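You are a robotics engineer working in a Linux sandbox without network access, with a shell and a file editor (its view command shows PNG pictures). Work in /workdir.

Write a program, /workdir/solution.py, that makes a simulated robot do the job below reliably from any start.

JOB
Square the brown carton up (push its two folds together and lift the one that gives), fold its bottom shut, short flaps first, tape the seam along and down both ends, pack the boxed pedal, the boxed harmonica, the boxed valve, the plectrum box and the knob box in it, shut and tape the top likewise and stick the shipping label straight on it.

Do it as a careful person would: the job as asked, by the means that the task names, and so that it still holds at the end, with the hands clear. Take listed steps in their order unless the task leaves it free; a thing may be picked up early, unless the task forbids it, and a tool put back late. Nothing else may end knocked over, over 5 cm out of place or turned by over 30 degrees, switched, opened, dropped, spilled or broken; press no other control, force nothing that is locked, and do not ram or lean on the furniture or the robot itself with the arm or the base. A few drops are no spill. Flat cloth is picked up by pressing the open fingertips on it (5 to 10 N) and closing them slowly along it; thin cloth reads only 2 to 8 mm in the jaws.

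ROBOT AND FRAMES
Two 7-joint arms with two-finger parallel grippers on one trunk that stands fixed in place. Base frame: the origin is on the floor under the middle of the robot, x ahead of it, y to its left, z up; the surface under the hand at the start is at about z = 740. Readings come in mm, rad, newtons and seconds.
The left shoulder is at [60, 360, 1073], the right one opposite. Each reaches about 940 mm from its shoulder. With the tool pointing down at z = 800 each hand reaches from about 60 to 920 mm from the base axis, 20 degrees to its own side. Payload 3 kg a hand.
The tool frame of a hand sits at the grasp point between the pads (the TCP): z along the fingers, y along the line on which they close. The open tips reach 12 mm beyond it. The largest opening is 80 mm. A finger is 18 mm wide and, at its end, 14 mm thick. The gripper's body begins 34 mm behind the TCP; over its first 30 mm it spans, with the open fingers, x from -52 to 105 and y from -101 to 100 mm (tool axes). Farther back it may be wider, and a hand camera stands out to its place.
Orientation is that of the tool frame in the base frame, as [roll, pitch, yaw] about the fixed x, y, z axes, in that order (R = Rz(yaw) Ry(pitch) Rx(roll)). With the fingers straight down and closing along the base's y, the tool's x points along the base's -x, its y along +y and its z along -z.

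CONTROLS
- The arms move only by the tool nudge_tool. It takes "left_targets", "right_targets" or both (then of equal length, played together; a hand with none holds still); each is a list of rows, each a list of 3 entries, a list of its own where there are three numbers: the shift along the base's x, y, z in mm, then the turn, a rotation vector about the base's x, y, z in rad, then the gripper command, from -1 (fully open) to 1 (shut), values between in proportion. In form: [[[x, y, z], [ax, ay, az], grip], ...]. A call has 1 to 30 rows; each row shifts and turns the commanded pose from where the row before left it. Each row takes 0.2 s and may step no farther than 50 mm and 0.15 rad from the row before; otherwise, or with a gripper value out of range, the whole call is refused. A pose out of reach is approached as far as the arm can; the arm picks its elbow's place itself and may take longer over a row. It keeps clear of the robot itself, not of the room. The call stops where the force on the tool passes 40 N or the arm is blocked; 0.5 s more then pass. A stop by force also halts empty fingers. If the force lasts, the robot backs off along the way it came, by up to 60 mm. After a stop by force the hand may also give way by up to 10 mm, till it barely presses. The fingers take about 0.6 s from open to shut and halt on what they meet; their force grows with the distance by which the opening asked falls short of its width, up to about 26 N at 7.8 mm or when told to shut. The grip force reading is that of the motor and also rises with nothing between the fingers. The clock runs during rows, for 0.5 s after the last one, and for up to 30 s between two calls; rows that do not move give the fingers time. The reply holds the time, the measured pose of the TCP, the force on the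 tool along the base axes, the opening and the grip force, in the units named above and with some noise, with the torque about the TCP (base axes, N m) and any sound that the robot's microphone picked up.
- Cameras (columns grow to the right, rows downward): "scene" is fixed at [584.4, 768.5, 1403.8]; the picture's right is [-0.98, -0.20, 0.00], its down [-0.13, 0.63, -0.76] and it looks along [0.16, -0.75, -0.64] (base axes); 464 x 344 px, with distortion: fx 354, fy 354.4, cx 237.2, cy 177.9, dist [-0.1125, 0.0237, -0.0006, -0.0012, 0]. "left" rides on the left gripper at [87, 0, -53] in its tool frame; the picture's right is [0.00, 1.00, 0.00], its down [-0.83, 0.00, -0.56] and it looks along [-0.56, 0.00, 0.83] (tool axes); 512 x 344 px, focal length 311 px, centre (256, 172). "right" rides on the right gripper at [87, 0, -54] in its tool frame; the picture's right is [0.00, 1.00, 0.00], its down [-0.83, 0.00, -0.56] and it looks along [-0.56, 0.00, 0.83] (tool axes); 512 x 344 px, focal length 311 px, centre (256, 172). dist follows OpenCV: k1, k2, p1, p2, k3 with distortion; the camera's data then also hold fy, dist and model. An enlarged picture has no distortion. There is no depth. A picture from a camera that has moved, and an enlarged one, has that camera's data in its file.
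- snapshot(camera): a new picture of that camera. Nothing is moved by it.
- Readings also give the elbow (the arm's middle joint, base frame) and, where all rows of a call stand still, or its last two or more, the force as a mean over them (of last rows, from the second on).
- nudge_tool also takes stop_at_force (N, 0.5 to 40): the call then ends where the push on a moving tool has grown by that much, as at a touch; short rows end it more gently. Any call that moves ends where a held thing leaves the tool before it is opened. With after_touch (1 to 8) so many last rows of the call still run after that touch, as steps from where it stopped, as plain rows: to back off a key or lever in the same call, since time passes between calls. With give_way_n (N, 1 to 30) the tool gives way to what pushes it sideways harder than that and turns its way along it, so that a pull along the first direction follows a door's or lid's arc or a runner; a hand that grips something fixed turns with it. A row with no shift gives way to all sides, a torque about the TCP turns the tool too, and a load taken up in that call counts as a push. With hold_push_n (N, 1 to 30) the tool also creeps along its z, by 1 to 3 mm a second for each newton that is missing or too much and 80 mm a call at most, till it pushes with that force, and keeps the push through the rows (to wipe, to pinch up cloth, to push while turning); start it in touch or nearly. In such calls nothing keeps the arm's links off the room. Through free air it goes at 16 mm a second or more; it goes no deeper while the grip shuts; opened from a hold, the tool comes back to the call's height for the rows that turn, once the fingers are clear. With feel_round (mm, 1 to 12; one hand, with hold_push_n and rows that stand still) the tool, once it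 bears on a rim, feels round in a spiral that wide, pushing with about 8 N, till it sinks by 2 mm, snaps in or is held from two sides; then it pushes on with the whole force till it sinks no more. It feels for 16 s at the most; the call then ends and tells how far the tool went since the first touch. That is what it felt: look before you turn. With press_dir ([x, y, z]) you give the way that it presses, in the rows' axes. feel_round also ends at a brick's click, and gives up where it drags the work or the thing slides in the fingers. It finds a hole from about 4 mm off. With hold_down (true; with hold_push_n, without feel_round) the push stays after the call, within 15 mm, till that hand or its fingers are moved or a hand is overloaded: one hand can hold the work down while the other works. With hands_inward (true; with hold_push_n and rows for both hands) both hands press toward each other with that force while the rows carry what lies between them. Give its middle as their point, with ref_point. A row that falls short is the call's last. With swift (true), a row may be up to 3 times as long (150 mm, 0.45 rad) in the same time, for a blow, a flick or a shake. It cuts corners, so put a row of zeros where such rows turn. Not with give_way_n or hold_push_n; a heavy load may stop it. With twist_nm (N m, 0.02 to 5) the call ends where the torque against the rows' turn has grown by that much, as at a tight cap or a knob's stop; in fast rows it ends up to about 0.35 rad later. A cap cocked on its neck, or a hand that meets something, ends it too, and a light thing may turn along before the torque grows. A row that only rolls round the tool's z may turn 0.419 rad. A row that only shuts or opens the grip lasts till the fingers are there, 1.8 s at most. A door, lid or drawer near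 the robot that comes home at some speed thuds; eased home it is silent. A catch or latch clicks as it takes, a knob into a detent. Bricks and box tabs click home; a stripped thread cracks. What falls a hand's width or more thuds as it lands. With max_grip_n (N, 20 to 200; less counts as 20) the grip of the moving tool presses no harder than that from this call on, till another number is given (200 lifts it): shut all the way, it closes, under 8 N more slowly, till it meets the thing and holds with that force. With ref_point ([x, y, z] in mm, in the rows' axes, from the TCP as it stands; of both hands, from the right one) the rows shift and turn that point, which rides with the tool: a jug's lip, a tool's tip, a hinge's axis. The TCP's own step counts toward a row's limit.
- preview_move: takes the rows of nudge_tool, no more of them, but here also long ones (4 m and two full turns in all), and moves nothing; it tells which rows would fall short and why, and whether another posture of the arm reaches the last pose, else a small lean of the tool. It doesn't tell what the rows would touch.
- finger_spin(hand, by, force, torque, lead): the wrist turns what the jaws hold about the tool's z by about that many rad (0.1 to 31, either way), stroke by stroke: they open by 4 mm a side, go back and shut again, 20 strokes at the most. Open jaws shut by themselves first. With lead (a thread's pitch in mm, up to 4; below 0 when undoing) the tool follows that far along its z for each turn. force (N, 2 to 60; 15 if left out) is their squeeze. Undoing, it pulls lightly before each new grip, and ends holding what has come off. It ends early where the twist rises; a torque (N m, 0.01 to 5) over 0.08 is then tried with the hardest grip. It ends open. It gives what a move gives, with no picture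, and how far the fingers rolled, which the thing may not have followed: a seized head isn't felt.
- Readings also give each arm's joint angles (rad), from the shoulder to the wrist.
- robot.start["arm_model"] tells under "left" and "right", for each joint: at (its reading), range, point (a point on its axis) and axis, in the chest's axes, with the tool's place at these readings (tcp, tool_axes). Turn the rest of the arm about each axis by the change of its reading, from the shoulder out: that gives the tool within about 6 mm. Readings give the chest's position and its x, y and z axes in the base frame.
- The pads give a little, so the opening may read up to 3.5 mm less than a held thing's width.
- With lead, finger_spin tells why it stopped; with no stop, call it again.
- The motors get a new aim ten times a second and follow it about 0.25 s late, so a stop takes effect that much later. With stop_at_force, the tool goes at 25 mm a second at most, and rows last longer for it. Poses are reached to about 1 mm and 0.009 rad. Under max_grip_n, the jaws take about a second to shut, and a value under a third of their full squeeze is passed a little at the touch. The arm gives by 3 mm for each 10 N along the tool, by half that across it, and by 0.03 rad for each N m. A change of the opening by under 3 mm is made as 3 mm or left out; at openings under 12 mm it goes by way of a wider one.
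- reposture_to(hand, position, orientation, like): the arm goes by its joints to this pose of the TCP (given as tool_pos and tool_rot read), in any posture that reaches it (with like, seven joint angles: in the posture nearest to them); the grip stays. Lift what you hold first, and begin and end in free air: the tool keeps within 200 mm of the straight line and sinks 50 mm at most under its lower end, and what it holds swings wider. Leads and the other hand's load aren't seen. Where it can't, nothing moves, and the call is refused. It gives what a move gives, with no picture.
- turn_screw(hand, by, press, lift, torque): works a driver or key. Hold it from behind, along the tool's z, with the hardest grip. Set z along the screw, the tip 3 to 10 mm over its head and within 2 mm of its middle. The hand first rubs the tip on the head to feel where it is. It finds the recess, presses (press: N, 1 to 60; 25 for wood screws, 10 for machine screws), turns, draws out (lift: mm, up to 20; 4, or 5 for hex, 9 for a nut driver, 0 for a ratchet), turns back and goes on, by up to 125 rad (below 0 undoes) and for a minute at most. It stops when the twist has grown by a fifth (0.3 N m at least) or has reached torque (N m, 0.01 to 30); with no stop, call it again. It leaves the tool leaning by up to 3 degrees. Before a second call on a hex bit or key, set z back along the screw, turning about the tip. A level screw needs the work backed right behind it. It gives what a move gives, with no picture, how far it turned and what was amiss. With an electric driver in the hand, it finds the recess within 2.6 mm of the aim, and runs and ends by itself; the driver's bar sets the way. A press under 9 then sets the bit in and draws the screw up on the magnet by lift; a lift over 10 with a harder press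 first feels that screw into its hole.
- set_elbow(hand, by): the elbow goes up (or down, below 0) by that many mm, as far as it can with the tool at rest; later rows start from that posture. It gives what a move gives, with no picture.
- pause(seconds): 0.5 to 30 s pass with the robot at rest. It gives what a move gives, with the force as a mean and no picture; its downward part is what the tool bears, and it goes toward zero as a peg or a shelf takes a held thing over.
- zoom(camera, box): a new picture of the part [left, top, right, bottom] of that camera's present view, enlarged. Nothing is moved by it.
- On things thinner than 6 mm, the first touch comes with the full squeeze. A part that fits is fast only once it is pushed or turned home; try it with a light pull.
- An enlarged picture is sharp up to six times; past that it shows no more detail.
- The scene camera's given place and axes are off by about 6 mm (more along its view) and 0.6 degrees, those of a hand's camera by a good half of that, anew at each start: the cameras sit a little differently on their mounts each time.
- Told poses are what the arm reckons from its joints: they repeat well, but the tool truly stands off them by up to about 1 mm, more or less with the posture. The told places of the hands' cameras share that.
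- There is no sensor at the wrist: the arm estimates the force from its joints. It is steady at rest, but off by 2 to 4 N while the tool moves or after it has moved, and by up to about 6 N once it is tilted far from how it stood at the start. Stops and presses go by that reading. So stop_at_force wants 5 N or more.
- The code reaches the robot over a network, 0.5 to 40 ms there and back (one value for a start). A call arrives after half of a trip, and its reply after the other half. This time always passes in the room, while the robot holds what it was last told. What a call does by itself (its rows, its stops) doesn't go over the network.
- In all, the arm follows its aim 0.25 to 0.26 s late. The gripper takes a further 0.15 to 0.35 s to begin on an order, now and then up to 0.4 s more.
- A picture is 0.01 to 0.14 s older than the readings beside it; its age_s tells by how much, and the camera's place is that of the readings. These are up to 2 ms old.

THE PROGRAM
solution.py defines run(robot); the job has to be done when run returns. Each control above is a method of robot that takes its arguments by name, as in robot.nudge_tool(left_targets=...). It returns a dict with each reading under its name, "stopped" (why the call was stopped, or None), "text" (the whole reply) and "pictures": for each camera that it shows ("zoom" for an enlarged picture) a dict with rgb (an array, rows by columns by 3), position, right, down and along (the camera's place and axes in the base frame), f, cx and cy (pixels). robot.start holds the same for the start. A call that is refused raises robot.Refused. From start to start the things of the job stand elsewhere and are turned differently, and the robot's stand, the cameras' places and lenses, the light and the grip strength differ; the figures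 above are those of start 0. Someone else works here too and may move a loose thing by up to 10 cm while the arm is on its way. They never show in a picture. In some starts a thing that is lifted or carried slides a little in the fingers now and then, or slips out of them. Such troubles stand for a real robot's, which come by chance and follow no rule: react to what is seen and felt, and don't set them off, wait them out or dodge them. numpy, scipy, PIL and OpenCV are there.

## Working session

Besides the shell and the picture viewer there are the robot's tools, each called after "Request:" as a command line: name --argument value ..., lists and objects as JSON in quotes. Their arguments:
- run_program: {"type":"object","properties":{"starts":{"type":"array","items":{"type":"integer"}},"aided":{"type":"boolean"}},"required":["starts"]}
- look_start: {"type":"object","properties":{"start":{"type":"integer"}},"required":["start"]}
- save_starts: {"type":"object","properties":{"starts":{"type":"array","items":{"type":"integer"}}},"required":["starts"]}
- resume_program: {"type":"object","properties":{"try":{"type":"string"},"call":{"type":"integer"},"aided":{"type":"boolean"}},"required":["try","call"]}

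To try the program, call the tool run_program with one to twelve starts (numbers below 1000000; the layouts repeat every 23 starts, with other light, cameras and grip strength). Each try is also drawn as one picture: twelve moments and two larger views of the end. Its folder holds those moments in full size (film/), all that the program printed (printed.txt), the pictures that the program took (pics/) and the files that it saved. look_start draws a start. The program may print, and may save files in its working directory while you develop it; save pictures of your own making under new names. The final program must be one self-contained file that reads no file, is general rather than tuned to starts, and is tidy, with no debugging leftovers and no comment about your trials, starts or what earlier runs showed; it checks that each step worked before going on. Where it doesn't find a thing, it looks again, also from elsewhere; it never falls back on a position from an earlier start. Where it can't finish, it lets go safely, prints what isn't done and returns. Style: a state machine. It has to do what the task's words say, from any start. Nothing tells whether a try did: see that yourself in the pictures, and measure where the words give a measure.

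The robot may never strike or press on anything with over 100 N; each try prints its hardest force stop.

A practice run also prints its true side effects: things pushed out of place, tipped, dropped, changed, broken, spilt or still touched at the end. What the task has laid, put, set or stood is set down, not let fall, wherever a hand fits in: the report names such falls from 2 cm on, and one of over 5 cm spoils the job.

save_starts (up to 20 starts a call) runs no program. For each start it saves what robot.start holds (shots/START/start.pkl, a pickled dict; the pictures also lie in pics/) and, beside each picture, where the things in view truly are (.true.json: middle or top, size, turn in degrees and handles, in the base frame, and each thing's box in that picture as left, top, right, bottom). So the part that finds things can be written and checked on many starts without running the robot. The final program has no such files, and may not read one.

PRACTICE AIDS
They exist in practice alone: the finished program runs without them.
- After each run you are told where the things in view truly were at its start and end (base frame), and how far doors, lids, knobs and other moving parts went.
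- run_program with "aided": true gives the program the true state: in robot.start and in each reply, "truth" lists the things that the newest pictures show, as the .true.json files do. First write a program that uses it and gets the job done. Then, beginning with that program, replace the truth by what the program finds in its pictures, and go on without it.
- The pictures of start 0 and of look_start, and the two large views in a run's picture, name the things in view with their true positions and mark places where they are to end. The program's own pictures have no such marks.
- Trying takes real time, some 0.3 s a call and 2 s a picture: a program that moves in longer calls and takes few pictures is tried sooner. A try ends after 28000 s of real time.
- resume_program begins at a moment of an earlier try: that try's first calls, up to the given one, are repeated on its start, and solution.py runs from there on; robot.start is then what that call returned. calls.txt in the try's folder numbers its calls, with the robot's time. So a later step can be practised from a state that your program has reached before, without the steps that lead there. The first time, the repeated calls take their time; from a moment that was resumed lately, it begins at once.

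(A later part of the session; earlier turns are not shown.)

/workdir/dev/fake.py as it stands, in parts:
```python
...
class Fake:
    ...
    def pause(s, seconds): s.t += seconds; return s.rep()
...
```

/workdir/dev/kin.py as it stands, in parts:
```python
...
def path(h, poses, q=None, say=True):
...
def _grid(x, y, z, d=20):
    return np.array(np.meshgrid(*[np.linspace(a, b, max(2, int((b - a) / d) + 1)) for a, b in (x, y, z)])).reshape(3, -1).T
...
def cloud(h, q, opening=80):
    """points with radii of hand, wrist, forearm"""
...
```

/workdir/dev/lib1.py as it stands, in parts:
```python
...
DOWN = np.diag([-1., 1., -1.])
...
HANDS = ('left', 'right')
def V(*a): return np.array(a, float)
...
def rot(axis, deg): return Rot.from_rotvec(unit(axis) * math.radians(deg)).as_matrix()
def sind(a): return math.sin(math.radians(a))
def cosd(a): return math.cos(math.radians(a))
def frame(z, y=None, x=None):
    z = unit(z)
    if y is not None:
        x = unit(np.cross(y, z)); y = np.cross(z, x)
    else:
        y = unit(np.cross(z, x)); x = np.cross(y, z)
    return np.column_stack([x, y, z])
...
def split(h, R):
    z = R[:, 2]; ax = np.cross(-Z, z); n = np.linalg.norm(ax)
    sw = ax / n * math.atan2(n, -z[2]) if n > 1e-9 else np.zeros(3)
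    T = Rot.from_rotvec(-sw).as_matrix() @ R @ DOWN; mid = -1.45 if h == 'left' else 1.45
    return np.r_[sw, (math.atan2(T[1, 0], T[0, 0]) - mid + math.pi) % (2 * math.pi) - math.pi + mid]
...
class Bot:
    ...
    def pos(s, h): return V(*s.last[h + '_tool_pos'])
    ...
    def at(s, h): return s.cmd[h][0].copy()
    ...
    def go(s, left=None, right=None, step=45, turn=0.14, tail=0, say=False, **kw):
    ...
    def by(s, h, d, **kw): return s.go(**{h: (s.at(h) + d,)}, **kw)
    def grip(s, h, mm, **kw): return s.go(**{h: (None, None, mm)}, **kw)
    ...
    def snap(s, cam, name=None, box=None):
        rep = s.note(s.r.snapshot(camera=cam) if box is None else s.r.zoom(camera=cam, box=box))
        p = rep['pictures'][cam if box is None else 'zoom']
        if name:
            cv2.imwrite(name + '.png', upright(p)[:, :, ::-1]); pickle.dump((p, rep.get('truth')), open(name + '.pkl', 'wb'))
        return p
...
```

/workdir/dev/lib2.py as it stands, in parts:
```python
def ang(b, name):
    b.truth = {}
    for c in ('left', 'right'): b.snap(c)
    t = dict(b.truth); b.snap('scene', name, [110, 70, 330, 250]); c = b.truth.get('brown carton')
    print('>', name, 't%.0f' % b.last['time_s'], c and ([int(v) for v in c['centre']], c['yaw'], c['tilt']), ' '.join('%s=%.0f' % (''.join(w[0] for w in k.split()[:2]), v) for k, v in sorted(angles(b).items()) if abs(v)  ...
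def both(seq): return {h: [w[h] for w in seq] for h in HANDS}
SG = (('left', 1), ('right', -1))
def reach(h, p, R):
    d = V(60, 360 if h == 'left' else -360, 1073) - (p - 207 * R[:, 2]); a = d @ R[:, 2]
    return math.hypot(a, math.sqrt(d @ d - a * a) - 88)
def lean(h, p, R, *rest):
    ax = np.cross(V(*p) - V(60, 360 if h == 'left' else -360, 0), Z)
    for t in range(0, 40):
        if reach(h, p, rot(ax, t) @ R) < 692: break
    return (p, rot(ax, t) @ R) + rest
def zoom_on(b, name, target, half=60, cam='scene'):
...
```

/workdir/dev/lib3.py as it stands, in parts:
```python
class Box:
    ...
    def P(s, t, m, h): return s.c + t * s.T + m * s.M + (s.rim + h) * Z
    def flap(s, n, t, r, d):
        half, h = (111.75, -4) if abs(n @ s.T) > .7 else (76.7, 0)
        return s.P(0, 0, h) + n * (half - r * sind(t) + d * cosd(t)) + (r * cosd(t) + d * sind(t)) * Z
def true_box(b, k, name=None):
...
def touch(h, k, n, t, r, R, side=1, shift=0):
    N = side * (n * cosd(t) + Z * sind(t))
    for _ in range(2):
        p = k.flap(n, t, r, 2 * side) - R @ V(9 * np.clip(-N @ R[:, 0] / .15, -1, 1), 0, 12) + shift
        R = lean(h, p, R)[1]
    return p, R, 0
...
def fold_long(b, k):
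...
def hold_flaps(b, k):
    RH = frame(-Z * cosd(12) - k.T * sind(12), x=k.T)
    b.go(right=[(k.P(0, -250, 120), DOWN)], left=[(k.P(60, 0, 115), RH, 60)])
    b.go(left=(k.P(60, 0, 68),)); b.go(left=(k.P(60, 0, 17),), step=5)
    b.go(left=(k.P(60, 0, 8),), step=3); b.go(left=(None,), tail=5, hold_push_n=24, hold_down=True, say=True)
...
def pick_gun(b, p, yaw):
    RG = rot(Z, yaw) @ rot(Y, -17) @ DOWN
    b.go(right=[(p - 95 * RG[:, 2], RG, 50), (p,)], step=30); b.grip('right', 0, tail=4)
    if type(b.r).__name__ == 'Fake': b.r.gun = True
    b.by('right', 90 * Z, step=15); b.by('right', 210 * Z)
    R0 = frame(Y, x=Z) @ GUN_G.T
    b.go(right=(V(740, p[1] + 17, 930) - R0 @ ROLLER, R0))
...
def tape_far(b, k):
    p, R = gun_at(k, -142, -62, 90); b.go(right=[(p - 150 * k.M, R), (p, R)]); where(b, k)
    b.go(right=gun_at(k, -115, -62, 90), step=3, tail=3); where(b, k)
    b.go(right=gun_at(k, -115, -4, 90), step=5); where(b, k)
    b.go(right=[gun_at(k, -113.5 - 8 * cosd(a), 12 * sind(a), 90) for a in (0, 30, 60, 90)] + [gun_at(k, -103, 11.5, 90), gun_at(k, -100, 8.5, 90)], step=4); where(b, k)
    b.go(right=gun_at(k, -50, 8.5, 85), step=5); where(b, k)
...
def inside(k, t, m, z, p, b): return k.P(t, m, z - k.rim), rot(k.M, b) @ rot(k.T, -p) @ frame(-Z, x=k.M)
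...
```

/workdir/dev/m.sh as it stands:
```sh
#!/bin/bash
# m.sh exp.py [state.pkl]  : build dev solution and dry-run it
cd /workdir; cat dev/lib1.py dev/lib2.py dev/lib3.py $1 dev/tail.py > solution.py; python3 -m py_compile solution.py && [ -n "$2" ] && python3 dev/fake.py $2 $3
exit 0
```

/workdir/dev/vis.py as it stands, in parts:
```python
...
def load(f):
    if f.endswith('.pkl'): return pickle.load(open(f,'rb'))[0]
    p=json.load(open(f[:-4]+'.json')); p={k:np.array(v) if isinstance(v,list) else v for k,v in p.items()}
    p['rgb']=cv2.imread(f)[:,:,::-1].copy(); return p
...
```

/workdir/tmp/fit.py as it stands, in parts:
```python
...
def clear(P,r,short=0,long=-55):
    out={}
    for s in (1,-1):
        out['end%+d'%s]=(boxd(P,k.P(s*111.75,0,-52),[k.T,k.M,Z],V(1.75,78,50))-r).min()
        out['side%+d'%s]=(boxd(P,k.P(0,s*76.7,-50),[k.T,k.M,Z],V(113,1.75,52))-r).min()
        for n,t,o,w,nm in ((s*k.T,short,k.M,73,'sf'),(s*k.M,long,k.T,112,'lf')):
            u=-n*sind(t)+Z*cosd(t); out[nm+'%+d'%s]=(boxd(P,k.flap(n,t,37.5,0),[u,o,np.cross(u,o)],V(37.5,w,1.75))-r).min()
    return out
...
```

```bash
cd /workdir; cat dev/kin.py dev/fake.py dev/vis.py dev/strip.py; cat tmp/lay.py; python3 tmp/lay.py
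```

```text
import pickle, numpy as np
from scipy.spatial.transform import Rotation as Rot
_M = pickle.load(open('/workdir/shots/0/start.pkl', 'rb'))['arm_model']
CH = np.array([0, 0, 1073.])
def _rod(a, t):
    K = np.array([[0, -a[2], a[1]], [a[2], 0, -a[0]], [-a[1], a[0], 0]]); return np.eye(3) + np.sin(t) * K + (1 - np.cos(t)) * K @ K
def fk(h, q):
    m = _M[h]; R = np.eye(3); t = np.zeros(3); ax = []; pt = []
    for i in range(7):
        a = np.array(m['axis'][i]); a /= np.linalg.norm(a); p = np.array(m['point'][i])
        ax.append(R @ a); pt.append(R @ p + t + CH)
        r = _rod(a, q[i] - m['at'][i]); t = R @ (p - r @ p) + t; R = R @ r
    return R @ m['tcp'] + t + CH, R @ np.array(m['tool_axes']).T, np.array(ax), np.array(pt)
def q0(h): return np.array(_M[h]['at'])
def ik(h, p, R, q=None, it=40):
    q = q0(h) if q is None else np.array(q, float); lo, hi = np.array(_M[h]['range']).T
    for _ in range(it):
        p1, R1, ax, pt = fk(h, q)
        e = np.r_[(p - p1) / 300, Rot.from_matrix(R @ R1.T).as_rotvec()]
        if np.linalg.norm(e) < 1e-3: break
        J = np.vstack([np.cross(ax, p1 - pt).T / 300, ax.T]); w = np.ones(7)
        for _ in range(3):
            Jw = J * w; dq = w * (Jw.T @ np.linalg.solve(Jw @ Jw.T + 1e-3 * np.eye(6), e))
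            bad = ((q + dq < lo) & (q <= lo + 1e-6)) | ((q + dq > hi) & (q >= hi - 1e-6))
            if not bad.any(): break
            w[bad] = 0
        q = np.clip(q + dq * min(1, .3 / (np.abs(dq).max() + 1e-9)), lo, hi); q[3] = max(q[3], .5)
    p1, R1, ax, pt = fk(h, q)
    return q, np.linalg.norm(p - p1), np.degrees(np.linalg.norm(Rot.from_matrix(R @ R1.T).as_rotvec()))
def path(h, poses, q=None, say=True):
    q = q0(h) if q is None else q; ok = True
    for n, (p, R) in enumerate(poses):
        p0, R0 = fk(h, q)[:2]; rv = Rot.from_matrix(R @ R0.T).as_rotvec(); k = int(max(1, np.linalg.norm(p - p0) / 60, np.linalg.norm(rv) / .2)); worst = 0
        for i in range(1, k + 1):
            q, e, a = ik(h, p0 + (p - p0) * i / k, Rot.from_rotvec(rv * i / k).as_matrix() @ R0, q); worst = max(worst, e, a)
        pt = fk(h, q)[3]; ok &= worst < 1.5
        if say: print(h[0], n, np.round(p), 'err %.0f/%.0f worst %.0f' % (e, a, worst), 'SW %.0f' % np.linalg.norm(pt[4] - pt[0]), 'q', ' '.join('%.1f' % v for v in q), 'W', pt[4].round())
    return q, ok
def _grid(x, y, z, d=20):
    return np.array(np.meshgrid(*[np.linspace(a, b, max(2, int((b - a) / d) + 1)) for a, b in (x, y, z)])).reshape(3, -1).T
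_BODY = np.vstack([_grid((-20, 20), (-101, 101), (-75, -34)), _grid((-30, 30), (-95, 95), (-100, -70)), _grid((-52, -29), (-17, 17), (-86, -48)), _grid((30, 105), (-20, 20), (-86, -52))])
def cloud(h, q, opening=80):
    """points with radii of hand, wrist, forearm"""
    p, R, ax, pt = fk(h, q); o = opening / 2
    fing = np.vstack([_grid((-9, 9), (s * o, s * (o + 14))[::s], (-34, 12), 12) for s in (1, -1)])
    P = [np.vstack([_BODY, fing]) @ R.T + p]; r = [np.zeros(len(P[0]))]
    z = R[:, 2]; F = p - 207 * z; W = pt[4]
    for a, b, rad, n in ((p - 140 * z, p - 240 * z, 46, 5), (F, W, 50, 3), (W - ax[5] * 50, W + ax[5] * 50, 52, 3), (W, pt[3], 60, 10)):
        P.append(np.linspace(a, b, n)); r.append(np.full(n, rad))
    return np.vstack(P), np.concatenate(r)
def gap(a, b):
    return (np.linalg.norm(a[0][:, None] - b[0][None], axis=2) - a[1][:, None] - b[1][None]).min()

def gun_cloud(p, R):
    d = np.radians(17.4); h = np.array([np.cos(d), 0, -np.sin(d)]); w = np.array([np.sin(d), 0, np.cos(d)]); n = np.array([0, 1., 0])
    g = np.vstack([_grid((-12, 165), (-12, 113), (-30, 30), 30), _grid((165, 295), (22, 45), (-16, 16), 30)])
    P = np.array([-175.5, -33.3, 55.7]) + g @ np.array([h, n, w])
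    return P @ R.T + p, np.zeros(len(P))
"""dry run: python3 dev/fake.py state.pkl  -> runs solution.py on a kinematic stand-in"""
import sys, pickle, os, runpy, numpy as np
sys.path.insert(0, '/workdir/dev'); import kin
from scipy.spatial.transform import Rotation as Rot
class Fake:
    class Refused(Exception): pass
    def __init__(s, st):
        s.start = st; s.q = {h: np.array(st[h + '_joint angles']) for h in ('left', 'right')}; s.n = 0; s.t = 0
        s.cmd = {h: kin.fk(h, s.q[h])[:2] for h in s.q}; s.open = {h: st[h + '_opening'] for h in s.q}; s.truth = st.get('truth') or []
    def rep(s, stopped=None):
        s.n += 1; r = dict(time_s=s.t, stopped=stopped, text='', truth=s.truth)
        for h in s.q:
            p, R = s.cmd[h]
            r.update({h + '_tool_pos': p.tolist(), h + '_tool_rot': Rot.from_matrix(R).as_euler('xyz').tolist(), h + '_force': [0, 0, 0], h + '_wrist_torque': [0, 0, 0], h + '_opening': s.open[h], h + '_finger_force': 0, h + '_joint angles': s.q[h].round(2).tolist()})
        return r
    def nudge_tool(s, left_targets=None, right_targets=None, **kw):
        worst = {}
        def flag(k, bad, msg):
            if bad > 1 and bad > worst.get(k, (0,))[0]: worst[k] = (bad, 'call %d %s' % (s.n + 1, msg))
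        for i in range(len(left_targets or right_targets)):
            for h, rows in (('left', left_targets), ('right', right_targets)):
                if not rows: continue
                d, rv, g = rows[i]
                p, R = s.cmd[h]; s.cmd[h] = (p + d, Rot.from_rotvec(rv).as_matrix() @ R); s.open[h] = 40 * (1 - g)
                s.q[h], e, a = kin.ik(h, *s.cmd[h], s.q[h]); pt = kin.fk(h, s.q[h])[3]; sw = np.linalg.norm(pt[4] - pt[0])
                lo, hi = np.array(kin._M[h]['range']).T; m = np.minimum(s.q[h] - lo, hi - s.q[h]).min()
                flag(h, max(e, a, (sw - 700) / 5, (0.08 - m) * 20), '%s at %s: err %.0f mm %.0f deg SW %.0f q %s' % (h, s.cmd[h][0].round(), e, a, sw, s.q[h].round(1)))
            c = {h: kin.cloud(h, s.q[h], s.open[h]) for h in s.q}; g = kin.gap(c['left'], c['right'])
            if getattr(s, 'gun', False):
                G = kin.gun_cloud(*s.cmd['right']); gg = kin.gap(c['left'], G); flag('gun', 20 - gg, 'gun gap %.0f at %s %s' % (gg, s.cmd['left'][0].round(), s.cmd['right'][0].round()))
            flag('gap', 42 - g, 'hands gap %.0f at %s %s' % (g, s.cmd['left'][0].round(), s.cmd['right'][0].round()))
        for w in worst.values():
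            s.warn = getattr(s, 'warn', 0) + 1
            if s.warn < 9: print('!!', w[1])
        s.t += .5 + .2 * len(left_targets or right_targets)
        return s.rep('as was asked' if 'stop_at_force' in kw else None)
    def reposture_to(s, hand, position, orientation, like=None):
        s.cmd[hand] = (np.array(position), Rot.from_euler('xyz', orientation).as_matrix())
        s.q[hand], e, a = kin.ik(hand, *s.cmd[hand], like, it=100)
        if e > 1: print('!! reposture', hand, e, a)
        return s.rep()
    def pause(s, seconds): s.t += seconds; return s.rep()
    def snapshot(s, camera, key=None):
        r = s.rep(); r['pictures'] = {key or camera: pickle.load(open('/workdir/shots/0/start.pkl', 'rb'))['pictures'][camera]}; return r
    def zoom(s, camera, box): return s.snapshot(camera, 'zoom')
if __name__ == '__main__':
    st = pickle.load(open(sys.argv[1], 'rb')); os.makedirs('/tmp/dry', exist_ok=True); os.chdir('/tmp/dry')
    import builtins; real = builtins.print
    if len(sys.argv) < 3: builtins.print = lambda *a, **k: real(*a, **k) if a and a[0] == '!!' else None
    f = Fake(st); runpy.run_path('/workdir/solution.py')['run'](f); real('dry run ok', f.n, 'calls', round(f.t), 's')
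import pickle, json, numpy as np, cv2
def load(f):
    if f.endswith('.pkl'): return pickle.load(open(f,'rb'))[0]
    p=json.load(open(f[:-4]+'.json')); p={k:np.array(v) if isinstance(v,list) else v for k,v in p.items()}
    p['rgb']=cv2.imread(f)[:,:,::-1].copy(); return p
def proj(p,P):
    d=np.asarray(P,float)-p['position']; z=d@p['along']; x=d@p['right']/z; y=d@p['down']/z
    if p.get('dist') is not None:
        k1,k2,p1,p2,k3=p['dist']; r=x*x+y*y; f=1+k1*r+k2*r*r+k3*r**3
        x,y=x*f+2*p1*x*y+p2*(r+2*x*x), y*f+p1*(r+2*y*y)+2*p2*x*y
    return np.stack([p['cx']+p['f']*x,p['cy']+p.get('fy',p['f'])*y],-1)
def ray(p,u,v):
    d=p['along']+(u-p['cx'])/p['f']*p['right']+(v-p['cy'])/p['f']*p['down']; return d/np.linalg.norm(d)
def onz(p,u,v,z):
    d=ray(p,u,v); return p['position']+d*(z-p['position'][2])/d[2]
def plane(p,o,a,b,na,nb,s=1.0,grid=10):
    """image of plane: columns along a, rows along b; s px per mm"""
    i,j=np.meshgrid(np.arange(int(na*s))/s,np.arange(int(nb*s))/s)
    P=np.asarray(o,float)+i[...,None]*np.asarray(a,float)+j[...,None]*np.asarray(b,float)
    uv=(proj(p,P)-0.5).astype(np.float32)
    im=cv2.remap(p['rgb'],uv[...,0],uv[...,1],cv2.INTER_CUBIC)[:,:,::-1].copy()
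    if grid:
        for x in np.arange(0,na,grid):
            for y in np.arange(0,nb,grid): cv2.circle(im,(int(x*s),int(y*s)),1,(255,255,0),-1)
        ia,ib=np.argmax(np.abs(a)),np.argmax(np.abs(b))
        for x in np.arange(0,na,grid*2): cv2.putText(im,'%d'%(o[ia]+x*a[ia]),(int(x*s),10),0,0.33,(255,255,255),1)
        for y in np.arange(grid*2,nb,grid*2): cv2.putText(im,'%d'%(o[ib]+y*b[ib]),(0,int(y*s)),0,0.33,(255,255,255),1)
    return im
import sys,cv2,numpy as np
# strip.py out height width files... : packs pictures at equal height into rows
out,H,W=sys.argv[1],int(sys.argv[2]),int(sys.argv[3]); rows=[[]]
for f in sys.argv[4:]:
    im=cv2.imread(f)
    if im is None: continue
    k=H/im.shape[0]; im=cv2.resize(im,(int(im.shape[1]*k),H),interpolation=cv2.INTER_CUBIC if k>1 else cv2.INTER_AREA)
    cv2.putText(im,f.split('/')[-1][:-4],(3,12),0,0.45,(0,255,255),1)
    if sum(i.shape[1] for i in rows[-1])+im.shape[1]>W: rows.append([])
    rows[-1].append(im)
rows=[np.hstack(r) for r in rows]; w=max(r.shape[1] for r in rows)
cv2.imwrite(out,np.vstack([np.pad(r,((0,0),(0,w-r.shape[1]),(0,0))) for r in rows]))
import json,glob,numpy as np,pickle
L={}
for s in range(40):
    for f in glob.glob(f'shots/{s}/pics/*.true.json'):
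        d=json.load(open(f)); d=d if isinstance(d,list) else d.get('things',d)
        for t in d: L.setdefault(s%23,{})[t['name']]=t
pickle.dump(L,open('dev/layouts.pkl','wb'))
for s in range(23):
    l=L[s]; c=l.get('brown carton'); g=lambda n:(('%4d %4d %4d'%(*l[n]['centre'][:2],l[n]['yaw'])) if n in l else ' '*14)
    z=''
    if c:
        a=np.radians(c['yaw']+90); z='%4d %4d'%(c['centre'][0]+75*np.sin(a),c['centre'][1]-75*np.cos(a))
    print('%2d'%s,g('brown carton'),'| zone',z,'| board',g('goods board'),'| gun',g('red tape gun'),'| feeder',g('label feeder'))
 0  740   44  -88 | zone  742  -30 | board  765  295  -90 | gun  770 -290    0 | feeder  800 -450  -90
 1  715   24  -79 | zone  729  -49 | board  696  276   84 | gun  701 -331    0 | feeder               
 2  693   17  -94 | zone  687  -57 | board  706  243  -92 | gun  685 -330    3 | feeder               
 3  696   43  -82 | zone  706  -31 | board  715  295  -90 | gun  713 -282   -2 | feeder               
 4  722  151  -97 | zone  712   76 | board  699  392  -88 | gun  715 -184   -6 | feeder  693 -348 -102
 5  732   76  -89 | zone  733    1 | board  726  295  -88 | gun  683 -280    0 | feeder               
 6  669   11  -89 | zone  670  -63 | board  755  250   89 | gun  682 -344    2 | feeder               
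 7  693    1  -73 | zone  714  -70 | board  726  244  -94 | gun  691 -341    8 | feeder               
 8  745   68  -89 | zone  746   -6 | board  720  287  -92 | gun  696 -277  -10 | feeder  705 -466 -105
 9  693  145  -82 | zone  703   70 | board                | gun  705 -175  -10 | feeder  786 -341  -90
10  655   58  -83 | zone  664  -16 | board  736  303  103 | gun  681 -283    0 | feeder               
11  740   96  -90 | zone  740   21 | board  748  346  -91 | gun  748 -232    0 | feeder               
12  703  -59 -114 | zone  672 -127 | board  710  224  -90 | gun  720 -390    0 | feeder               
13  734    6 -107 | zone  712  -65 | board                | gun  778 -335   -1 | feeder  727 -501 -118
14  700   70  -90 | zone  700   -5 | board                | gun  720 -290    0 | feeder               
15  689   53 -102 | zone  673  -20 | board  704  293  -91 | gun  690 -287   -2 | feeder               
16  664  -42  -95 | zone  657 -116 | board  756  200  -92 | gun  711 -388   -8 | feeder               
17  700   20  -90 | zone  700  -55 | board  714  273  -89 | gun  720 -340    0 | feeder               
18  722   60  -96 | zone  714  -14 | board  714  295  -88 | gun  727 -288    1 | feeder               
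19  728  106  -93 | zone  724   31 | board  728  345  -99 | gun  770 -240    0 | feeder  841 -408  -68
20  696   12  -91 | zone  694  -62 | board  736  238  -91 | gun                | feeder               
21  691  -43  -76 | zone  709 -115 | board  732  183  -90 | gun  727 -390   -6 | feeder               
22  667   78  -86 | zone  672    3 | board  713  297  -90 | gun                | feeder               
```

View /workdir/start0/pics/000_scene.png

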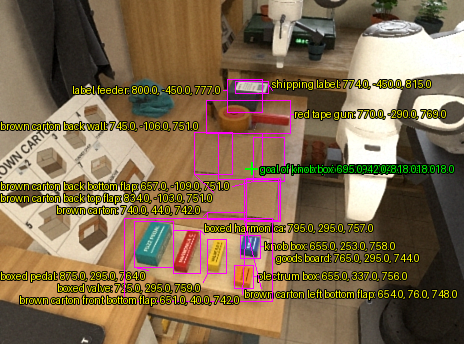

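```bash
cd /workdir; cat tmp/fit.py; echo ------; cat tmp/fit3.py; cat runs/049_start0/printed.txt | head -40; ls runs/049_start0
```

```text
import sys,numpy as np
sys.path.insert(0,'dev'); import kin
exec(open('dev/lib1.py').read()); exec(open('dev/lib2.py').read()); exec(open('dev/lib3.py').read())
k=Box(675,-15,8,843)
def boxd(P,c,ax,half):
    d=np.abs((P-c)@np.array(ax).T)-half
    return np.linalg.norm(np.maximum(d,0),axis=1)+np.minimum(d.max(1),0)
def clear(P,r,short=0,long=-55):
    out={}
    for s in (1,-1):
        out['end%+d'%s]=(boxd(P,k.P(s*111.75,0,-52),[k.T,k.M,Z],V(1.75,78,50))-r).min()
        out['side%+d'%s]=(boxd(P,k.P(0,s*76.7,-50),[k.T,k.M,Z],V(113,1.75,52))-r).min()
        for n,t,o,w,nm in ((s*k.T,short,k.M,73,'sf'),(s*k.M,long,k.T,112,'lf')):
            u=-n*sind(t)+Z*cosd(t); out[nm+'%+d'%s]=(boxd(P,k.flap(n,t,37.5,0),[u,o,np.cross(u,o)],V(37.5,w,1.75))-r).min()
    return out
kin._BODY=np.vstack([kin._grid((-20,20),(-101,101),(-75,-34),8),kin._grid((-30,30),(-95,95),(-100,-70),8),kin._grid((-52,-29),(-17,17),(-86,-48),8),kin._grid((30,105),(-20,20),(-86,-52),6)])
def pose(t,m,z,p,b):
    R=rot(k.M,b)@rot(k.T,p)@frame(-Z,x=k.M)
    return k.P(t,m,z-843),R
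if __name__=='__main__':
  P,R=pose(0,0,800,20,20); print(R[:,2]@k.T,R[:,2]@k.M,R[:,0])
  for z,b in ((776,20),(776,15),(772,0),(766,0),(781,0),(803,0)):
    for p in (0,10,15,20,25,30):
        best=(-99,)
        q=kin.ik('left',*pose(0,0,z,-p,b),[0.2,0.5,0.2,1.7,0,0.9,-1.3],it=100)[0]
        for m in range(-20,41,5):
            t=0.93*b
            P,R=pose(t,m,z,-p,b); q,e,a=kin.ik('left',P,R,q); c=clear(*kin.cloud('left',q,40))
            lat=min(v for n,v in c.items() if n[:2] in('si','lf')); lon=min(v for n,v in c.items() if n[:2] in('en','sf'))
            if lat>best[0]: best=(round(lat,1),m,round(lon,1),min(c,key=c.get),round(e))
        print(z,b,p,best)
------
exec(open('tmp/fit.py').read().split("if __name__")[0])
kin._BODY=np.vstack([kin._grid((-20,20),(-101,101),(-75,-34),8),kin._grid((-30,30),(-95,95),(-100,-70),8),kin._grid((-52,-29),(-17,17),(-86,-48),8),kin._grid((72,105),(-18,18),(-86,-52),6),np.linspace((85,0,-85),(40,0,-130),8)])
def pose(t,m,z,p,b): return k.P(t,-m,z-843),rot(k.M,b)@rot(k.T,p)@frame(-Z,x=-k.M)
for xc,yc,psi in ((675,20,8),(675,-15,8),(675,-100,8),(640,-100,8),(675,-15,0),(675,-100,0)):
  k=Box(xc,yc,psi,843)
  for z,b,p,m in ((782,18,27,22),(772,0,27,22),(781,0,27,22)):
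        q=kin.ik('left',V(700,300,900),pose(0,0,0,p,0)[1],[0.1,0.5,0.1,1.9,0,0.9,1.6],it=100)[0]
        q,ok=kin.path('left',[pose(0,m,1000,p,0),pose(0,m,820,p,0),pose(.93*b,m,z,p,b)],q,say=False)
        pts,r=kin.cloud('left',q,40); c=clear(pts[:-16],r[:-16]); c2=clear(pts[-16:],r[-16:]); pt=kin.fk('left',q)[3]
        lat=min(v for n,v in c.items() if n[:2] in('si','lf')); lon=min(v for n,v in c.items() if n[:2] in('en','sf'))
        print(xc,yc,psi,'|',z,b,ok,'%.1f %.1f arm %.1f %s SW %.0f'%(lat,lon,min(c2.values()),min(c2,key=c2.get),np.linalg.norm(pt[4]-pt[0])),np.round(q,1).tolist())
t441 l p[725. 305. 980.] e0 F[ 0.  1. -3.] o25.0 
t443 l p[694. 114. 980.] e0 F[ 1. -0. -1.] o0.0 stopped in row 5 (left hand): the held thing left the tool; the commanded pose is now the 
t448 l p[674.  -3. 800.] e1 F[ 3. -1. -1.] o0.0 
> a t448 ([662, -90, 792], 172.0, 90) bb=90 bt=-55 fb=90 lb=90 rb=90 gun None FL [ 3. -1. -1.] FR [-2. -1. -3.] []
    ([672.0, -14.0, 748.0], 172.0) []
t450 l p[657.  -0. 792.] e2 F[ 2.  0. -1.] o0.0 
[0.443, 1.199, 0.33, 0.874, -0.51, 1.566, -1.005]
t451 l p[656.   0. 782.] e1 F[0. 0. 0.] o0.0 
> b t451 ([662, -90, 792], 172.0, 90) bb=90 bt=-55 fb=90 lb=90 rb=90 gun None FL [0. 0. 0.] FR [-1. -1. -3.] []
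    ([672.0, -14.0, 748.0], 172.0) []
t454 l p[656.   0. 782.] e1 F[0. 0. 0.] o52.2 
> c t454 ([662, -90, 792], 172.0, 90) bb=90 bt=-55 fb=90 lb=90 rb=90 gun None FL [0. 0. 0.] FR [-1. -1. -3.] []
    ([672.0, -14.0, 748.0], 172.0) []
t460 l p[680.  -4. 776.] e3 F[ 0.  1. -0.] o0.0 
> d t460 ([661, -90, 792], 172.0, 90) bb=90 bt=-55 fb=90 lb=90 rb=90 gun None FL [ 0.  1. -0.] FR [-1. -0. -2.] []
    ([672.0, -14.0, 748.0], 172.0) []
t463 l p[668.  -2. 775.] e1 F[ 2. -1. -1.] o80.0 
> e t463 ([657, -87, 799], 171.0, 90) bb=90 bt=-55 fb=90 lb=90 rb=90 gun None FL [ 2. -1. -1.] FR [-1. -0. -2.] []
    ([671.0, -12.0, 754.0], 171.0) []
t476 l p[794. 305. 979.] e2 F[ 1.  0. -2.] o29.6 
t480 l p[674.  -2. 824.] e1 F[ 2. -1. -0.] o29.6 
t482 l p[674.  -2. 824.] e1 F[2. 1. 0.] o55.6 
> f t485 ([657, -87, 792], 171.0, 90) bb=90 bt=-55 ft=-55 rt=-1 gun None FL [ 2. -1. -1.] FR [-1.  0. -2.] []
    ([670.0, -12.0, 748.0], 171.0) [('boxed harmon', 1, 3, 755.0, -98.0, 0)]
a.pkl
a.png
b.pkl
b.png
c.pkl
c.png
calls.txt
d.pkl
d.png
e.pkl
e.png
end.pkl
f.pkl
f.png
film
film.png
pics
printed.txt
solution.py
```

```bash
cd /workdir; cat > tmp/fit4.py <<'E'
exec(open('tmp/fit.py').read().split("if __name__")[0])
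kin._BODY=np.vstack([kin._grid((-20,20),(-101,101),(-75,-34),8),kin._grid((-30,30),(-95,95),(-100,-70),8),kin._grid((-52,-29),(-17,17),(-86,-48),8),kin._grid((72,105),(-18,18),(-86,-52),6),np.linspace((85,0,-85),(40,0,-130),8)])
for xc,yc,psi in ((645,10,8),(645,-70,8),(675,-70,8)):
  k=Box(xc,yc,psi,843)
  for name,t,m,z,p,b in (('harm far',-44,8,786,18,-22),('harm far2',-70,8,787,18,-28),('valve near',42,8,790,18,22),('valve far',-38,8,790,18,-20),('pedal',0,8,786,18,0),('small-',0,-14,803,6,0),('small+',0,30,803,22,0)):
        q=kin.ik('left',*inside(k,0,0,1000,p,0),[0.2,0.5,0.2,1.7,0,0.9,-1.3],it=100)[0]
        q,ok=kin.path('left',[inside(k,0,m,900,p,0),inside(k,t,m,z,p,b)],q,say=False)
        pts,r=kin.cloud('left',q,40); c=clear(pts[:-16],r[:-16],-55); c2=clear(pts[-16:],r[-16:],-55); pt=kin.fk('left',q)[3]
        lat=min(v for n,v in c.items() if n[:2] in('si','lf')); lon=min(v for n,v in c.items() if n[:2] in('en','sf'))
        print(xc,yc,'%-11s'%name,ok,'lat %.1f lon %.1f low %.0f arm %.1f %s SW %.0f'%(lat,lon,pts[:-16,2].min(),min(c2.values()),min(c2,key=c2.get),np.linalg.norm(pt[4]-pt[0])),np.round(q,1).tolist())
E
python3 tmp/fit4.py
```

```text
645 10 harm far    True lat -0.4 lon -1.7 low 760 arm 35.6 sf+1 SW 611 [0.6, 0.9, -0.1, 1.6, -0.7, 0.6, -0.5]
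645 10 harm far2   True lat -1.7 lon -1.7 low 759 arm 33.2 sf+1 SW 623 [0.7, 0.9, -0.2, 1.5, -0.8, 0.5, -0.4]
645 10 valve near  True lat 2.9 lon 0.9 low 764 arm 66.3 lf-1 SW 659 [0.5, 1.0, 0.1, 1.3, -0.2, 1.4, -1.1]
645 10 valve far   True lat 4.3 lon -0.2 low 765 arm 41.1 sf+1 SW 609 [0.6, 0.8, -0.1, 1.6, -0.7, 0.6, -0.5]
645 10 pedal       True lat 9.7 lon 8.7 low 772 arm 74.8 lf-1 SW 625 [0.5, 0.9, 0.1, 1.5, -0.4, 1.0, -0.9]
645 10 small-      True lat 4.3 lon 8.9 low 790 arm 92.9 sf+1 SW 612 [0.5, 0.8, 0.1, 1.6, -0.3, 0.8, -1.0]
645 10 small+      True lat 19.3 lon 8.9 low 789 arm 87.8 sf+1 SW 621 [0.5, 0.8, 0.1, 1.5, -0.5, 1.0, -0.8]
645 -70 harm far    True lat -0.4 lon -1.7 low 760 arm 34.7 sf+1 SW 656 [0.7, 1.0, -0.1, 1.3, -0.6, 0.8, -0.5]
645 -70 harm far2   True lat -1.7 lon -1.7 low 759 arm 30.8 sf+1 SW 666 [0.7, 1.1, -0.1, 1.2, -0.7, 0.7, -0.5]
645 -70 valve near  True lat 2.8 lon 0.8 low 764 arm 66.3 lf-1 SW 706 [0.6, 1.2, 0.2, 0.9, -0.2, 1.6, -1.0]
645 -70 valve far   True lat 4.3 lon -0.2 low 765 arm 40.5 sf+1 SW 654 [0.7, 1.0, -0.0, 1.3, -0.6, 0.8, -0.6]
645 -70 pedal       True lat 9.6 lon 9.0 low 772 arm 74.7 lf-1 SW 673 [0.6, 1.0, 0.1, 1.2, -0.4, 1.1, -0.8]
645 -70 small-      True lat 4.3 lon 8.8 low 790 arm 93.9 sf+1 SW 659 [0.6, 1.0, 0.2, 1.3, -0.3, 1.0, -0.9]
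645 -70 small+      True lat 19.3 lon 8.8 low 789 arm 88.9 sf+1 SW 668 [0.6, 1.0, 0.1, 1.2, -0.4, 1.2, -0.8]
675 -70 harm far    True lat -0.4 lon -1.7 low 760 arm 30.6 sf+1 SW 678 [0.7, 1.1, -0.1, 1.2, -0.6, 0.8, -0.6]
675 -70 harm far2   True lat -1.7 lon -1.7 low 759 arm 25.7 sf+1 SW 687 [0.7, 1.2, -0.1, 1.1, -0.6, 0.8, -0.5]
675 -70 valve near  False lat -1.3 lon -1.7 low 691 arm 6.4 side-1 SW 719 [0.7, 1.5, -0.1, 0.5, -0.0, 1.8, -1.1]
675 -70 valve far   True lat 4.2 lon -0.5 low 765 arm 36.8 sf+1 SW 676 [0.7, 1.1, -0.0, 1.2, -0.6, 0.8, -0.6]
675 -70 pedal       True lat 9.7 lon 9.0 low 772 arm 74.7 lf-1 SW 696 [0.6, 1.1, 0.1, 1.0, -0.4, 1.2, -0.9]
675 -70 small-      True lat 4.2 lon 9.0 low 790 arm 93.3 sf+1 SW 683 [0.6, 1.1, 0.1, 1.1, -0.3, 1.0, -0.9]
675 -70 small+      True lat 19.3 lon 9.0 low 789 arm 86.6 sf+1 SW 691 [0.6, 1.1, 0.1, 1.0, -0.4, 1.2, -0.9]
```

```bash
cd /workdir
cat >> dev/lib3.py <<'E'
def splay_short(b, k, far=-68):
    def splay(t, up=0):
        q = {'left': np.interp(t, (-40, 4), (0, 8)), 'right': 0}
        return {h: lean(h, k.flap(s * k.T, t, 62, -2) - 9 * s * k.T + (12 + up) * Z, frame(-Z * cosd(q[h]) - s * k.T * sind(q[h]), x=s * k.T), 0) for h, s in SG}
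    b.go(**{h: (w[0] + 130 * s * k.M,) + w[1:] for (h, s), w in zip(SG, splay(6, 60).values())})
    b.go(**splay(6, 60)); b.go(**splay(6))
    b.go(**both([splay(t) for t in np.linspace(-8, far, 7)]), step=8, say=True); b.r.pause(seconds=12)
    b.go(**splay(-40, 20), step=15); b.go(**splay(-40, 80), step=20)
    b.go(**{h: (b.at(h) + 150 * s * k.M + 30 * Z,) for h, s in SG})
def pick_box(b, name, p=18, depth=3):
    it = b.truth[name]; L = rot(Z, it['yaw']) @ X; L = L * np.sign(L[1]); W = np.cross(Z, L)
    c = V(*it['centre'][:2], it['foot_top_z'][1] - depth)
    for roll in range(0, 30):
        R = rot(L, -roll) @ rot(W, -p) @ frame(-Z, x=L)
        if reach('left', c, R) < 695: break
    c = c - W * sind(roll) * -4
    print('pick', name, 'roll', roll, R[:, 2])
    b.go(left=[(V(c[0], c[1], 900) - 60 * X * (roll > 0), R, it['size'][1] + 26), (c - 40 * R[:, 2],)]); b.go(left=(c,), step=10); b.grip('left', 0, tail=4)
    b.by('left', 30 * Z, step=10); b.go(left=(V(min(c[0], 750), c[1], 960),), step=30, say=True)
    return it['size'][1]
E
cat > dev/e24.py <<'E'
def see(b, k, name):
    tr = dict(b.truth); b.truth = {}; b.snap('left', name); c = b.truth.get('brown carton inside')
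    print('   ', c and (c['top'], c['yaw']), [(n[:9], round((V(*t['centre']) - k.c) @ k.T), round((V(*t['centre']) - k.c) @ k.M), t['centre'][2], t['yaw'], t['tilt']) for n, t in b.truth.items() if 'box' in n and t['centre'][1] < 150])
    b.truth = {**tr, **b.truth}
def run(robot):
    b = Bot(robot); k = Box(672.7, -14, 8, 843)
    splay_short(b, k); k = true_box(b, k, 'splayed')
    b.go(right=(V(560, -300, 1050), DOWN)); b.snap('scene')
    if type(b.r).__name__ == 'Fake': b.truth.update(pickle.load(open('/workdir/dev/layouts.pkl', 'rb'))[0])
    for n, (name, t, m, z, roll) in enumerate((('boxed pedal', -2, 10, 787, 0), ('boxed harmonica', -15, 10, 806, -10), ('boxed valve', 12, 10, 818, 3), ('knob box', -4, -12, 831, 0), ('plectrum box', -4, 33, 828, 0))):
        w = pick_box(b, name)
        b.go(left=[inside(k, 0, m, 960, 18, 0)], step=25); b.go(left=inside(k, t * .5, m, 870, 18, roll), step=25); b.go(left=inside(k, t, m, z, 18, roll), step=8, say=True)
        b.grip('left', w + 10, tail=4); b.go(left=inside(k, t * .5, m, 870, 18, roll), step=10); b.go(left=inside(k, 0, m, 960, 18, 0)); see(b, k, 'p%d' % n)
E
dev/m.sh dev/e24.py runs/048_start0/end.pkl v
```

```text
!! call 2 hands gap 9 at [579.  -1. 973.] [766. -28. 972.]
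!! call 3 hands gap 11 at [579.  -1. 943.] [766. -28. 942.]
!! call 4 hands gap 20 at [572.  -0. 913.] [774. -29. 912.]
t8 l p[515.   8. 877.] e1 F[0. 0. 0.] o0.0 r p[831. -37. 876.] e1 F[0. 0. 0.] o0.0  
pick boxed pedal roll 17 [ 0.3  0.3 -0.9]
t38 l p[750. 295. 961.] e1 F[0. 0. 0.] o0.0  
t45 l p[676.  -5. 788.] e1 F[0. 0. 0.] o0.0  
    ([672.0, -14.0, 748.0], 172.0) []
pick boxed harmonica roll 0 [-0.   0.3 -1. ]
t58 l p[750. 295. 961.] e1 F[0. 0. 0.] o0.0  
t65 l p[689.  -7. 807.] e1 F[0. 0. 0.] o0.0  
    ([672.0, -14.0, 748.0], 172.0) []
pick boxed valve roll 0 [-0.   0.3 -1. ]
t78 l p[725. 295. 961.] e1 F[0. 0. 0.] o0.0  
t84 l p[662.  -3. 819.] e1 F[0. 0. 0.] o0.0  
    ([672.0, -14.0, 748.0], 172.0) []
pick knob box roll 0 [-0.   0.3 -1. ]
t96 l p[655. 253. 961.] e1 F[0. 0. 0.] o0.0  
t102 l p[675. -27. 832.] e1 F[0. 0. 0.] o0.0  
    ([672.0, -14.0, 748.0], 172.0) []
pick plectrum box roll 0 [-0.   0.3 -1. ]
t114 l p[655. 337. 961.] e1 F[0. 0. 0.] o0.0  
t120 l p[681.  18. 829.] e1 F[0. 0. 0.] o0.0  
    ([672.0, -14.0, 748.0], 172.0) []
dry run ok 70 calls 124 s
```

```bash
cd /workdir; python3 - <<'E'
s=open('dev/lib3.py').read()
s=s.replace("frame(-Z * cosd(q[h]) - s * k.T * sind(q[h]), x=s * k.T), 0) for h, s in SG}\n    b.go(**{h: (w[0] + 130","frame(-Z * cosd(q[h]) - s * k.T * sind(q[h]) - s * k.M * .36, x=s * k.T), 0) for h, s in SG}\n    b.go(**{h: (w[0] + 130")
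s=s.replace("    c = c - W * sind(roll) * -4\n","    c = c - Z * sind(roll) * 12\n")
open('dev/lib3.py','w').write(s)
E
dev/m.sh dev/e24.py runs/048_start0/end.pkl
```

```text
dry run ok 70 calls 125 s
```

Request:
resume_program --try "runs/048_start0" --call 192 --aided true

```text
start 0: the program ran to its end; ended at 563 s after 72 calls; force stops 0; side effects: none; picture: runs/050_start0/film.png
truly, at the start (base frame, mm): brown carton middle [740.0, 44.0, 742.0], turned -88.0 degrees; boxed pedal middle [875.0, 295.0, 764.0], turned -90.0 degrees; brown carton inside top [695.0, 42.0, 818.0], turned -88.0 degrees; boxed harmonica middle [795.0, 295.0, 757.0], turned -90.0 degrees; boxed valve middle [725.0, 295.0, 759.0], turned -90.0 degrees; plectrum box middle [655.0, 337.0, 756.0], turned -90.0 degrees; knob box middle [655.0, 253.0, 758.0], turned -90.0 degrees; shipping label middle [774.0, -450.0, 815.0], turned -90.0 degrees; brown carton back bottom flap middle [657.0, -109.0, 751.0], turned to 0.0 degrees (shut 90.0, open 0.0); red tape gun middle [770.0, -290.0, 769.0], turned 0.0 degrees; brown carton back wall middle [745.0, -106.0, 751.0], turned to 178.0 degrees (shut 90.0, open 0.0); brown carton back top flap middle [834.0, -103.0, 751.0], turned to 0.0 degrees (shut 90.0, open 0.0); brown carton left bottom flap middle [654.0, 76.0, 748.0], turned to 0.0 degrees (shut 90.0, open 0.0); goods board middle [765.0, 295.0, 744.0], turned -90.0 degrees; brown carton front bottom flap middle [651.0, 40.0, 742.0], turned to 0.0 degrees (shut 90.0, open 0.0); label feeder middle [800.0, -450.0, 777.0], turned -90.0 degrees
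truly, at the end (base frame, mm): brown carton middle [662.0, -89.0, 792.0], turned 173.0 degrees; boxed pedal middle [669.0, -2.0, 762.0], turned -97.0 degrees; boxed harmonica middle [691.0, -5.0, 791.0], turned -97.0 degrees; boxed valve middle [657.0, -2.0, 793.0], turned -97.0 degrees; plectrum box middle [680.0, 20.0, 814.0], turned -97.0 degrees; knob box middle [675.0, -25.0, 816.0], turned -97.0 degrees; shipping label middle [774.0, -450.0, 815.0], turned -90.0 degrees; brown carton back top flap middle [688.0, 94.0, 865.0], turned to -54.9 degrees (shut 90.0, open 0.0); brown carton right top flap middle [538.0, 5.0, 869.0], turned to -39.6 degrees (shut 90.0, open 0.0); brown carton left top flap middle [808.0, -31.0, 868.0], turned to -40.7 degrees (shut 90.0, open 0.0); brown carton front top flap middle [657.0, -120.0, 865.0], turned to -55.4 degrees (shut 90.0, open 0.0); brown carton back wall middle [684.0, 63.0, 792.0], turned to 89.3 degrees (shut 90.0, open 0.0); brown carton right wall middle [562.0, 2.0, 792.0], turned to 90.7 degrees (shut 90.0, open 0.0); brown carton left wall middle [784.0, -27.0, 792.0], turned to 90.7 degrees (shut 90.0, open 0.0); brown carton back bottom flap middle [679.0, 25.0, 742.0], turned to 90.0 degrees (shut 90.0, open 0.0); brown carton right bottom flap middle [600.0, -4.0, 745.0], turned to 89.8 degrees (shut 90.0, open 0.0)
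truly, parts that move: brown carton back bottom flap turns from 90 (shut) to 0 (open) degrees: 0 at the start, 0 to 90 on the way, 90 at the end; brown carton back wall turns from 90 (shut) to 0 (open) degrees: 178 at the start, 89.3 to 178 on the way, 89.3 at the end; brown carton back top flap turns from 90 (shut) to 0 (open) degrees: 0 at the start, -55.1 to 0 on the way, -54.9 at the end; brown carton left bottom flap turns from 90 (shut) to 0 (open) degrees: 0 at the start, 0 to 89.8 on the way, 89.8 at the end; brown carton front bottom flap turns from 90 (shut) to 0 (open) degrees: 0 at the start, 0 to 90.1 on the way, 90.1 at the end; brown carton front top flap turns from 90 (shut) to 0 (open) degrees: -55.5 at the start, -55.5 to -55.4 on the way, -55.4 at the end; brown carton right top flap turns from 90 (shut) to 0 (open) degrees: 0.1 at the start, -69.1 to 0.1 on the way, -39.6 at the end; brown carton left top flap turns from 90 (shut) to 0 (open) degrees: 0 at the start, -70.8 to 0 on the way, -40.7 at the end
t438 l p[516.   9. 878.] e3 F[6. 0. 4.] o0.0 r p[830. -35. 877.] e2 F[-6. -0.  1.] o0.0 
> splayed t454 ([661, -89, 792], 173.0, 90) bt=-55 ft=-55 lt=-41 rt=-40 gun [-18.4 193.4 181.1] FL [ 0.  1. -1.] FR [ 0. -1. -1.] []
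   box [670.3 -12.9 792. ] 7.0
pick boxed pedal roll 17 [ 0.3  0.3 -0.9]
t470 l p[750. 295. 961.] e1 F[ 0.  1. -2.] o52.8 
t478 l p[674.  -2. 788.] e1 F[ 1. -1. -0.] o52.8 
    ([672.0, -13.0, 748.0], 173.0) [('boxed ped', 3, 11, 762.0, -97.0, 0)]
pick boxed harmonica roll 0 [-0.   0.3 -1. ]
t492 l p[751. 295. 960.] e1 F[ 1. -0. -1.] o29.6 
t499 l p[688.  -5. 808.] e2 F[-0. -0. -0.] o29.6 
    ([672.0, -13.0, 748.0], 173.0) [('boxed ped', 3, 11, 762.0, -97.0, 0), ('boxed har', -20, 10, 791.0, -97.0, 0)]
pick boxed valve roll 0 [-0.   0.3 -1. ]
t514 l p[725. 296. 961.] e2 F[ 1. -1. -1.] o25.0 
t520 l p[659.  -1. 819.] e1 F[-1.  1.  2.] o25.0 
    ([672.0, -13.0, 748.0], 173.0) [('boxed ped', 3, 11, 762.0, -97.0, 0), ('boxed har', -20, 10, 791.0, -97.0, 0), ('boxed val', 15, 9, 793.0, -97.0, 0)]
pick knob box roll 0 [-0.   0.3 -1. ]
t533 l p[654. 255. 962.] e3 F[ 1. -1. -0.] o38.8 
t539 l p[672. -23. 833.] e3 F[ 1. -0.  1.] o38.8 
    ([672.0, -13.0, 748.0], 173.0) [('boxed ped', 3, 11, 762.0, -97.0, 0), ('boxed har', -20, 10, 791.0, -97.0, 0), ('boxed val', 15, 9, 793.0, -97.0, 0), ('knob box', -6, -11, 816.0, -97.0, 9)]
pick plectrum box roll 0 [-0.   0.3 -1. ]
t553 l p[655. 340. 961.] e3 F[ 1.  0. -1.] o34.8 
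t559 l p[678.  22. 829.] e3 F[ 1. -0.  1.] o34.8 
    ([672.0, -13.0, 748.0], 173.0) [('boxed ped', 3, 11, 762.0, -97.0, 0), ('boxed har', -20, 10, 791.0, -97.0, 0), ('boxed val', 15, 9, 793.0, -97.0, 0), ('plectrum ', -6, 34, 814.0, -97.0, 10), ('knob box', -6, -11, 816.0, -97.0, 9)]
```

```bash
cd /workdir; python3 dev/strip.py tmp/a.png 400 1100 runs/050_start0/p0.png runs/050_start0/p2.png runs/050_start0/p4.png; tail -2 runs/050_start0/calls.txt | cut -c1-200
```

```text
263 563.3 s nudge_tool
264 563.3 s snapshot
```

View /workdir/tmp/a.png

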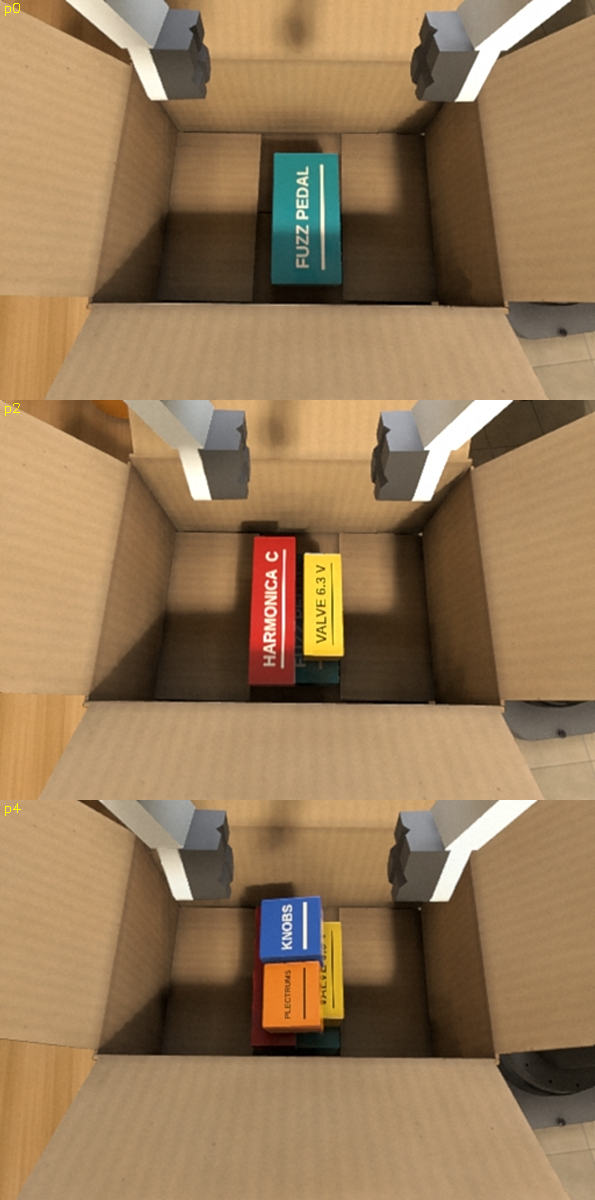

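```bash
cd /workdir
cat >> dev/lib3.py <<'E'
def hook(h, k, n, t, R, up=0, out=0):
    for _ in range(2):
        p = k.flap(n, t, 75, 2) - R @ V(-9, 0, -8) + up * Z + out * n
        R = lean(h, p, R)[1]
    return p, R, 0
def raise_short(b, k, t0=-46):
    def pose(t, up=0, out=0): return {h: hook(h, k, s * k.T, t, frame(-Z, x=s * k.T), up, out) for h, s in SG}
    b.go(**{h: (w[0] + 120 * s * k.M,) + w[1:] for (h, s), w in zip(SG, pose(t0, 70, 10).values())})
    b.go(**pose(t0, 70, 10)); b.go(**pose(t0, 0, 10), step=20)
    b.go(**both([pose(t) for t in np.linspace(t0, -14, 4)]), step=8, say=True)
def fold_short2(b, k):
    def short(t, r=55, up=0):
        q = {'left': np.interp(t, (0, 60), (8, 22)), 'right': np.interp(t, (0, 60), (5, 10))}
        return {h: touch(h, k, s * k.T, t, r, frame(-Z * cosd(q[h]) - s * k.T * sind(q[h]), x=s * k.T), shift=up * Z) for h, s in SG}
    b.go(**both([short(t, 55 - max(0, t - 40) * .4) for t in range(0, 101, 10)] + [short(115, 31), short(130, 30), short(146, 29)]), step=6, say=True)
    goal = short(146, 29)
    for _ in range(3): b.go(**{h: (b.at(h) + goal[h][0] - b.pos(h),) for h in HANDS}, step=3, tail=5, say=True)
    b.r.pause(seconds=18); ang(b, 'short')
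    b.go(**short(130, 31, 110), step=15)
    b.go(**{h: (b.at(h) + 150 * s * k.M + 30 * Z,) for h, s in SG})
E
cat > dev/e25.py <<'E'
def run(robot):
    b = Bot(robot); k = Box(672, -13, 7, 843)
    b.go(left=(V(560, 200, 1000), DOWN))
    raise_short(b, k); fold_short2(b, k); k = true_box(b, k, 'short')
    fold_long(b, k); k = true_box(b, k, 'long')
    hold_flaps(b, k); k = true_box(b, k, 'held')
    pick_gun(b, V(728, -307, 770), 0)
    tape_far(b, k); zoom_on(b, 'far', k.P(-50, 0, -20), 50)
E
dev/m.sh dev/e25.py runs/050_start0/end.pkl
```

```text
!! call 18 hands gap 23 at [656.  38. 862.] [688. -63. 861.]
!! call 19 hands gap 24 at [656.  39. 859.] [687. -63. 858.]
!! call 21 hands gap 30 at [657.  42. 870.] [687. -67. 869.]
!! call 36 hands gap 22 at [613.  -5. 852.] [ 738.  -21. 1039.]
dry run ok 38 calls 101 s
```

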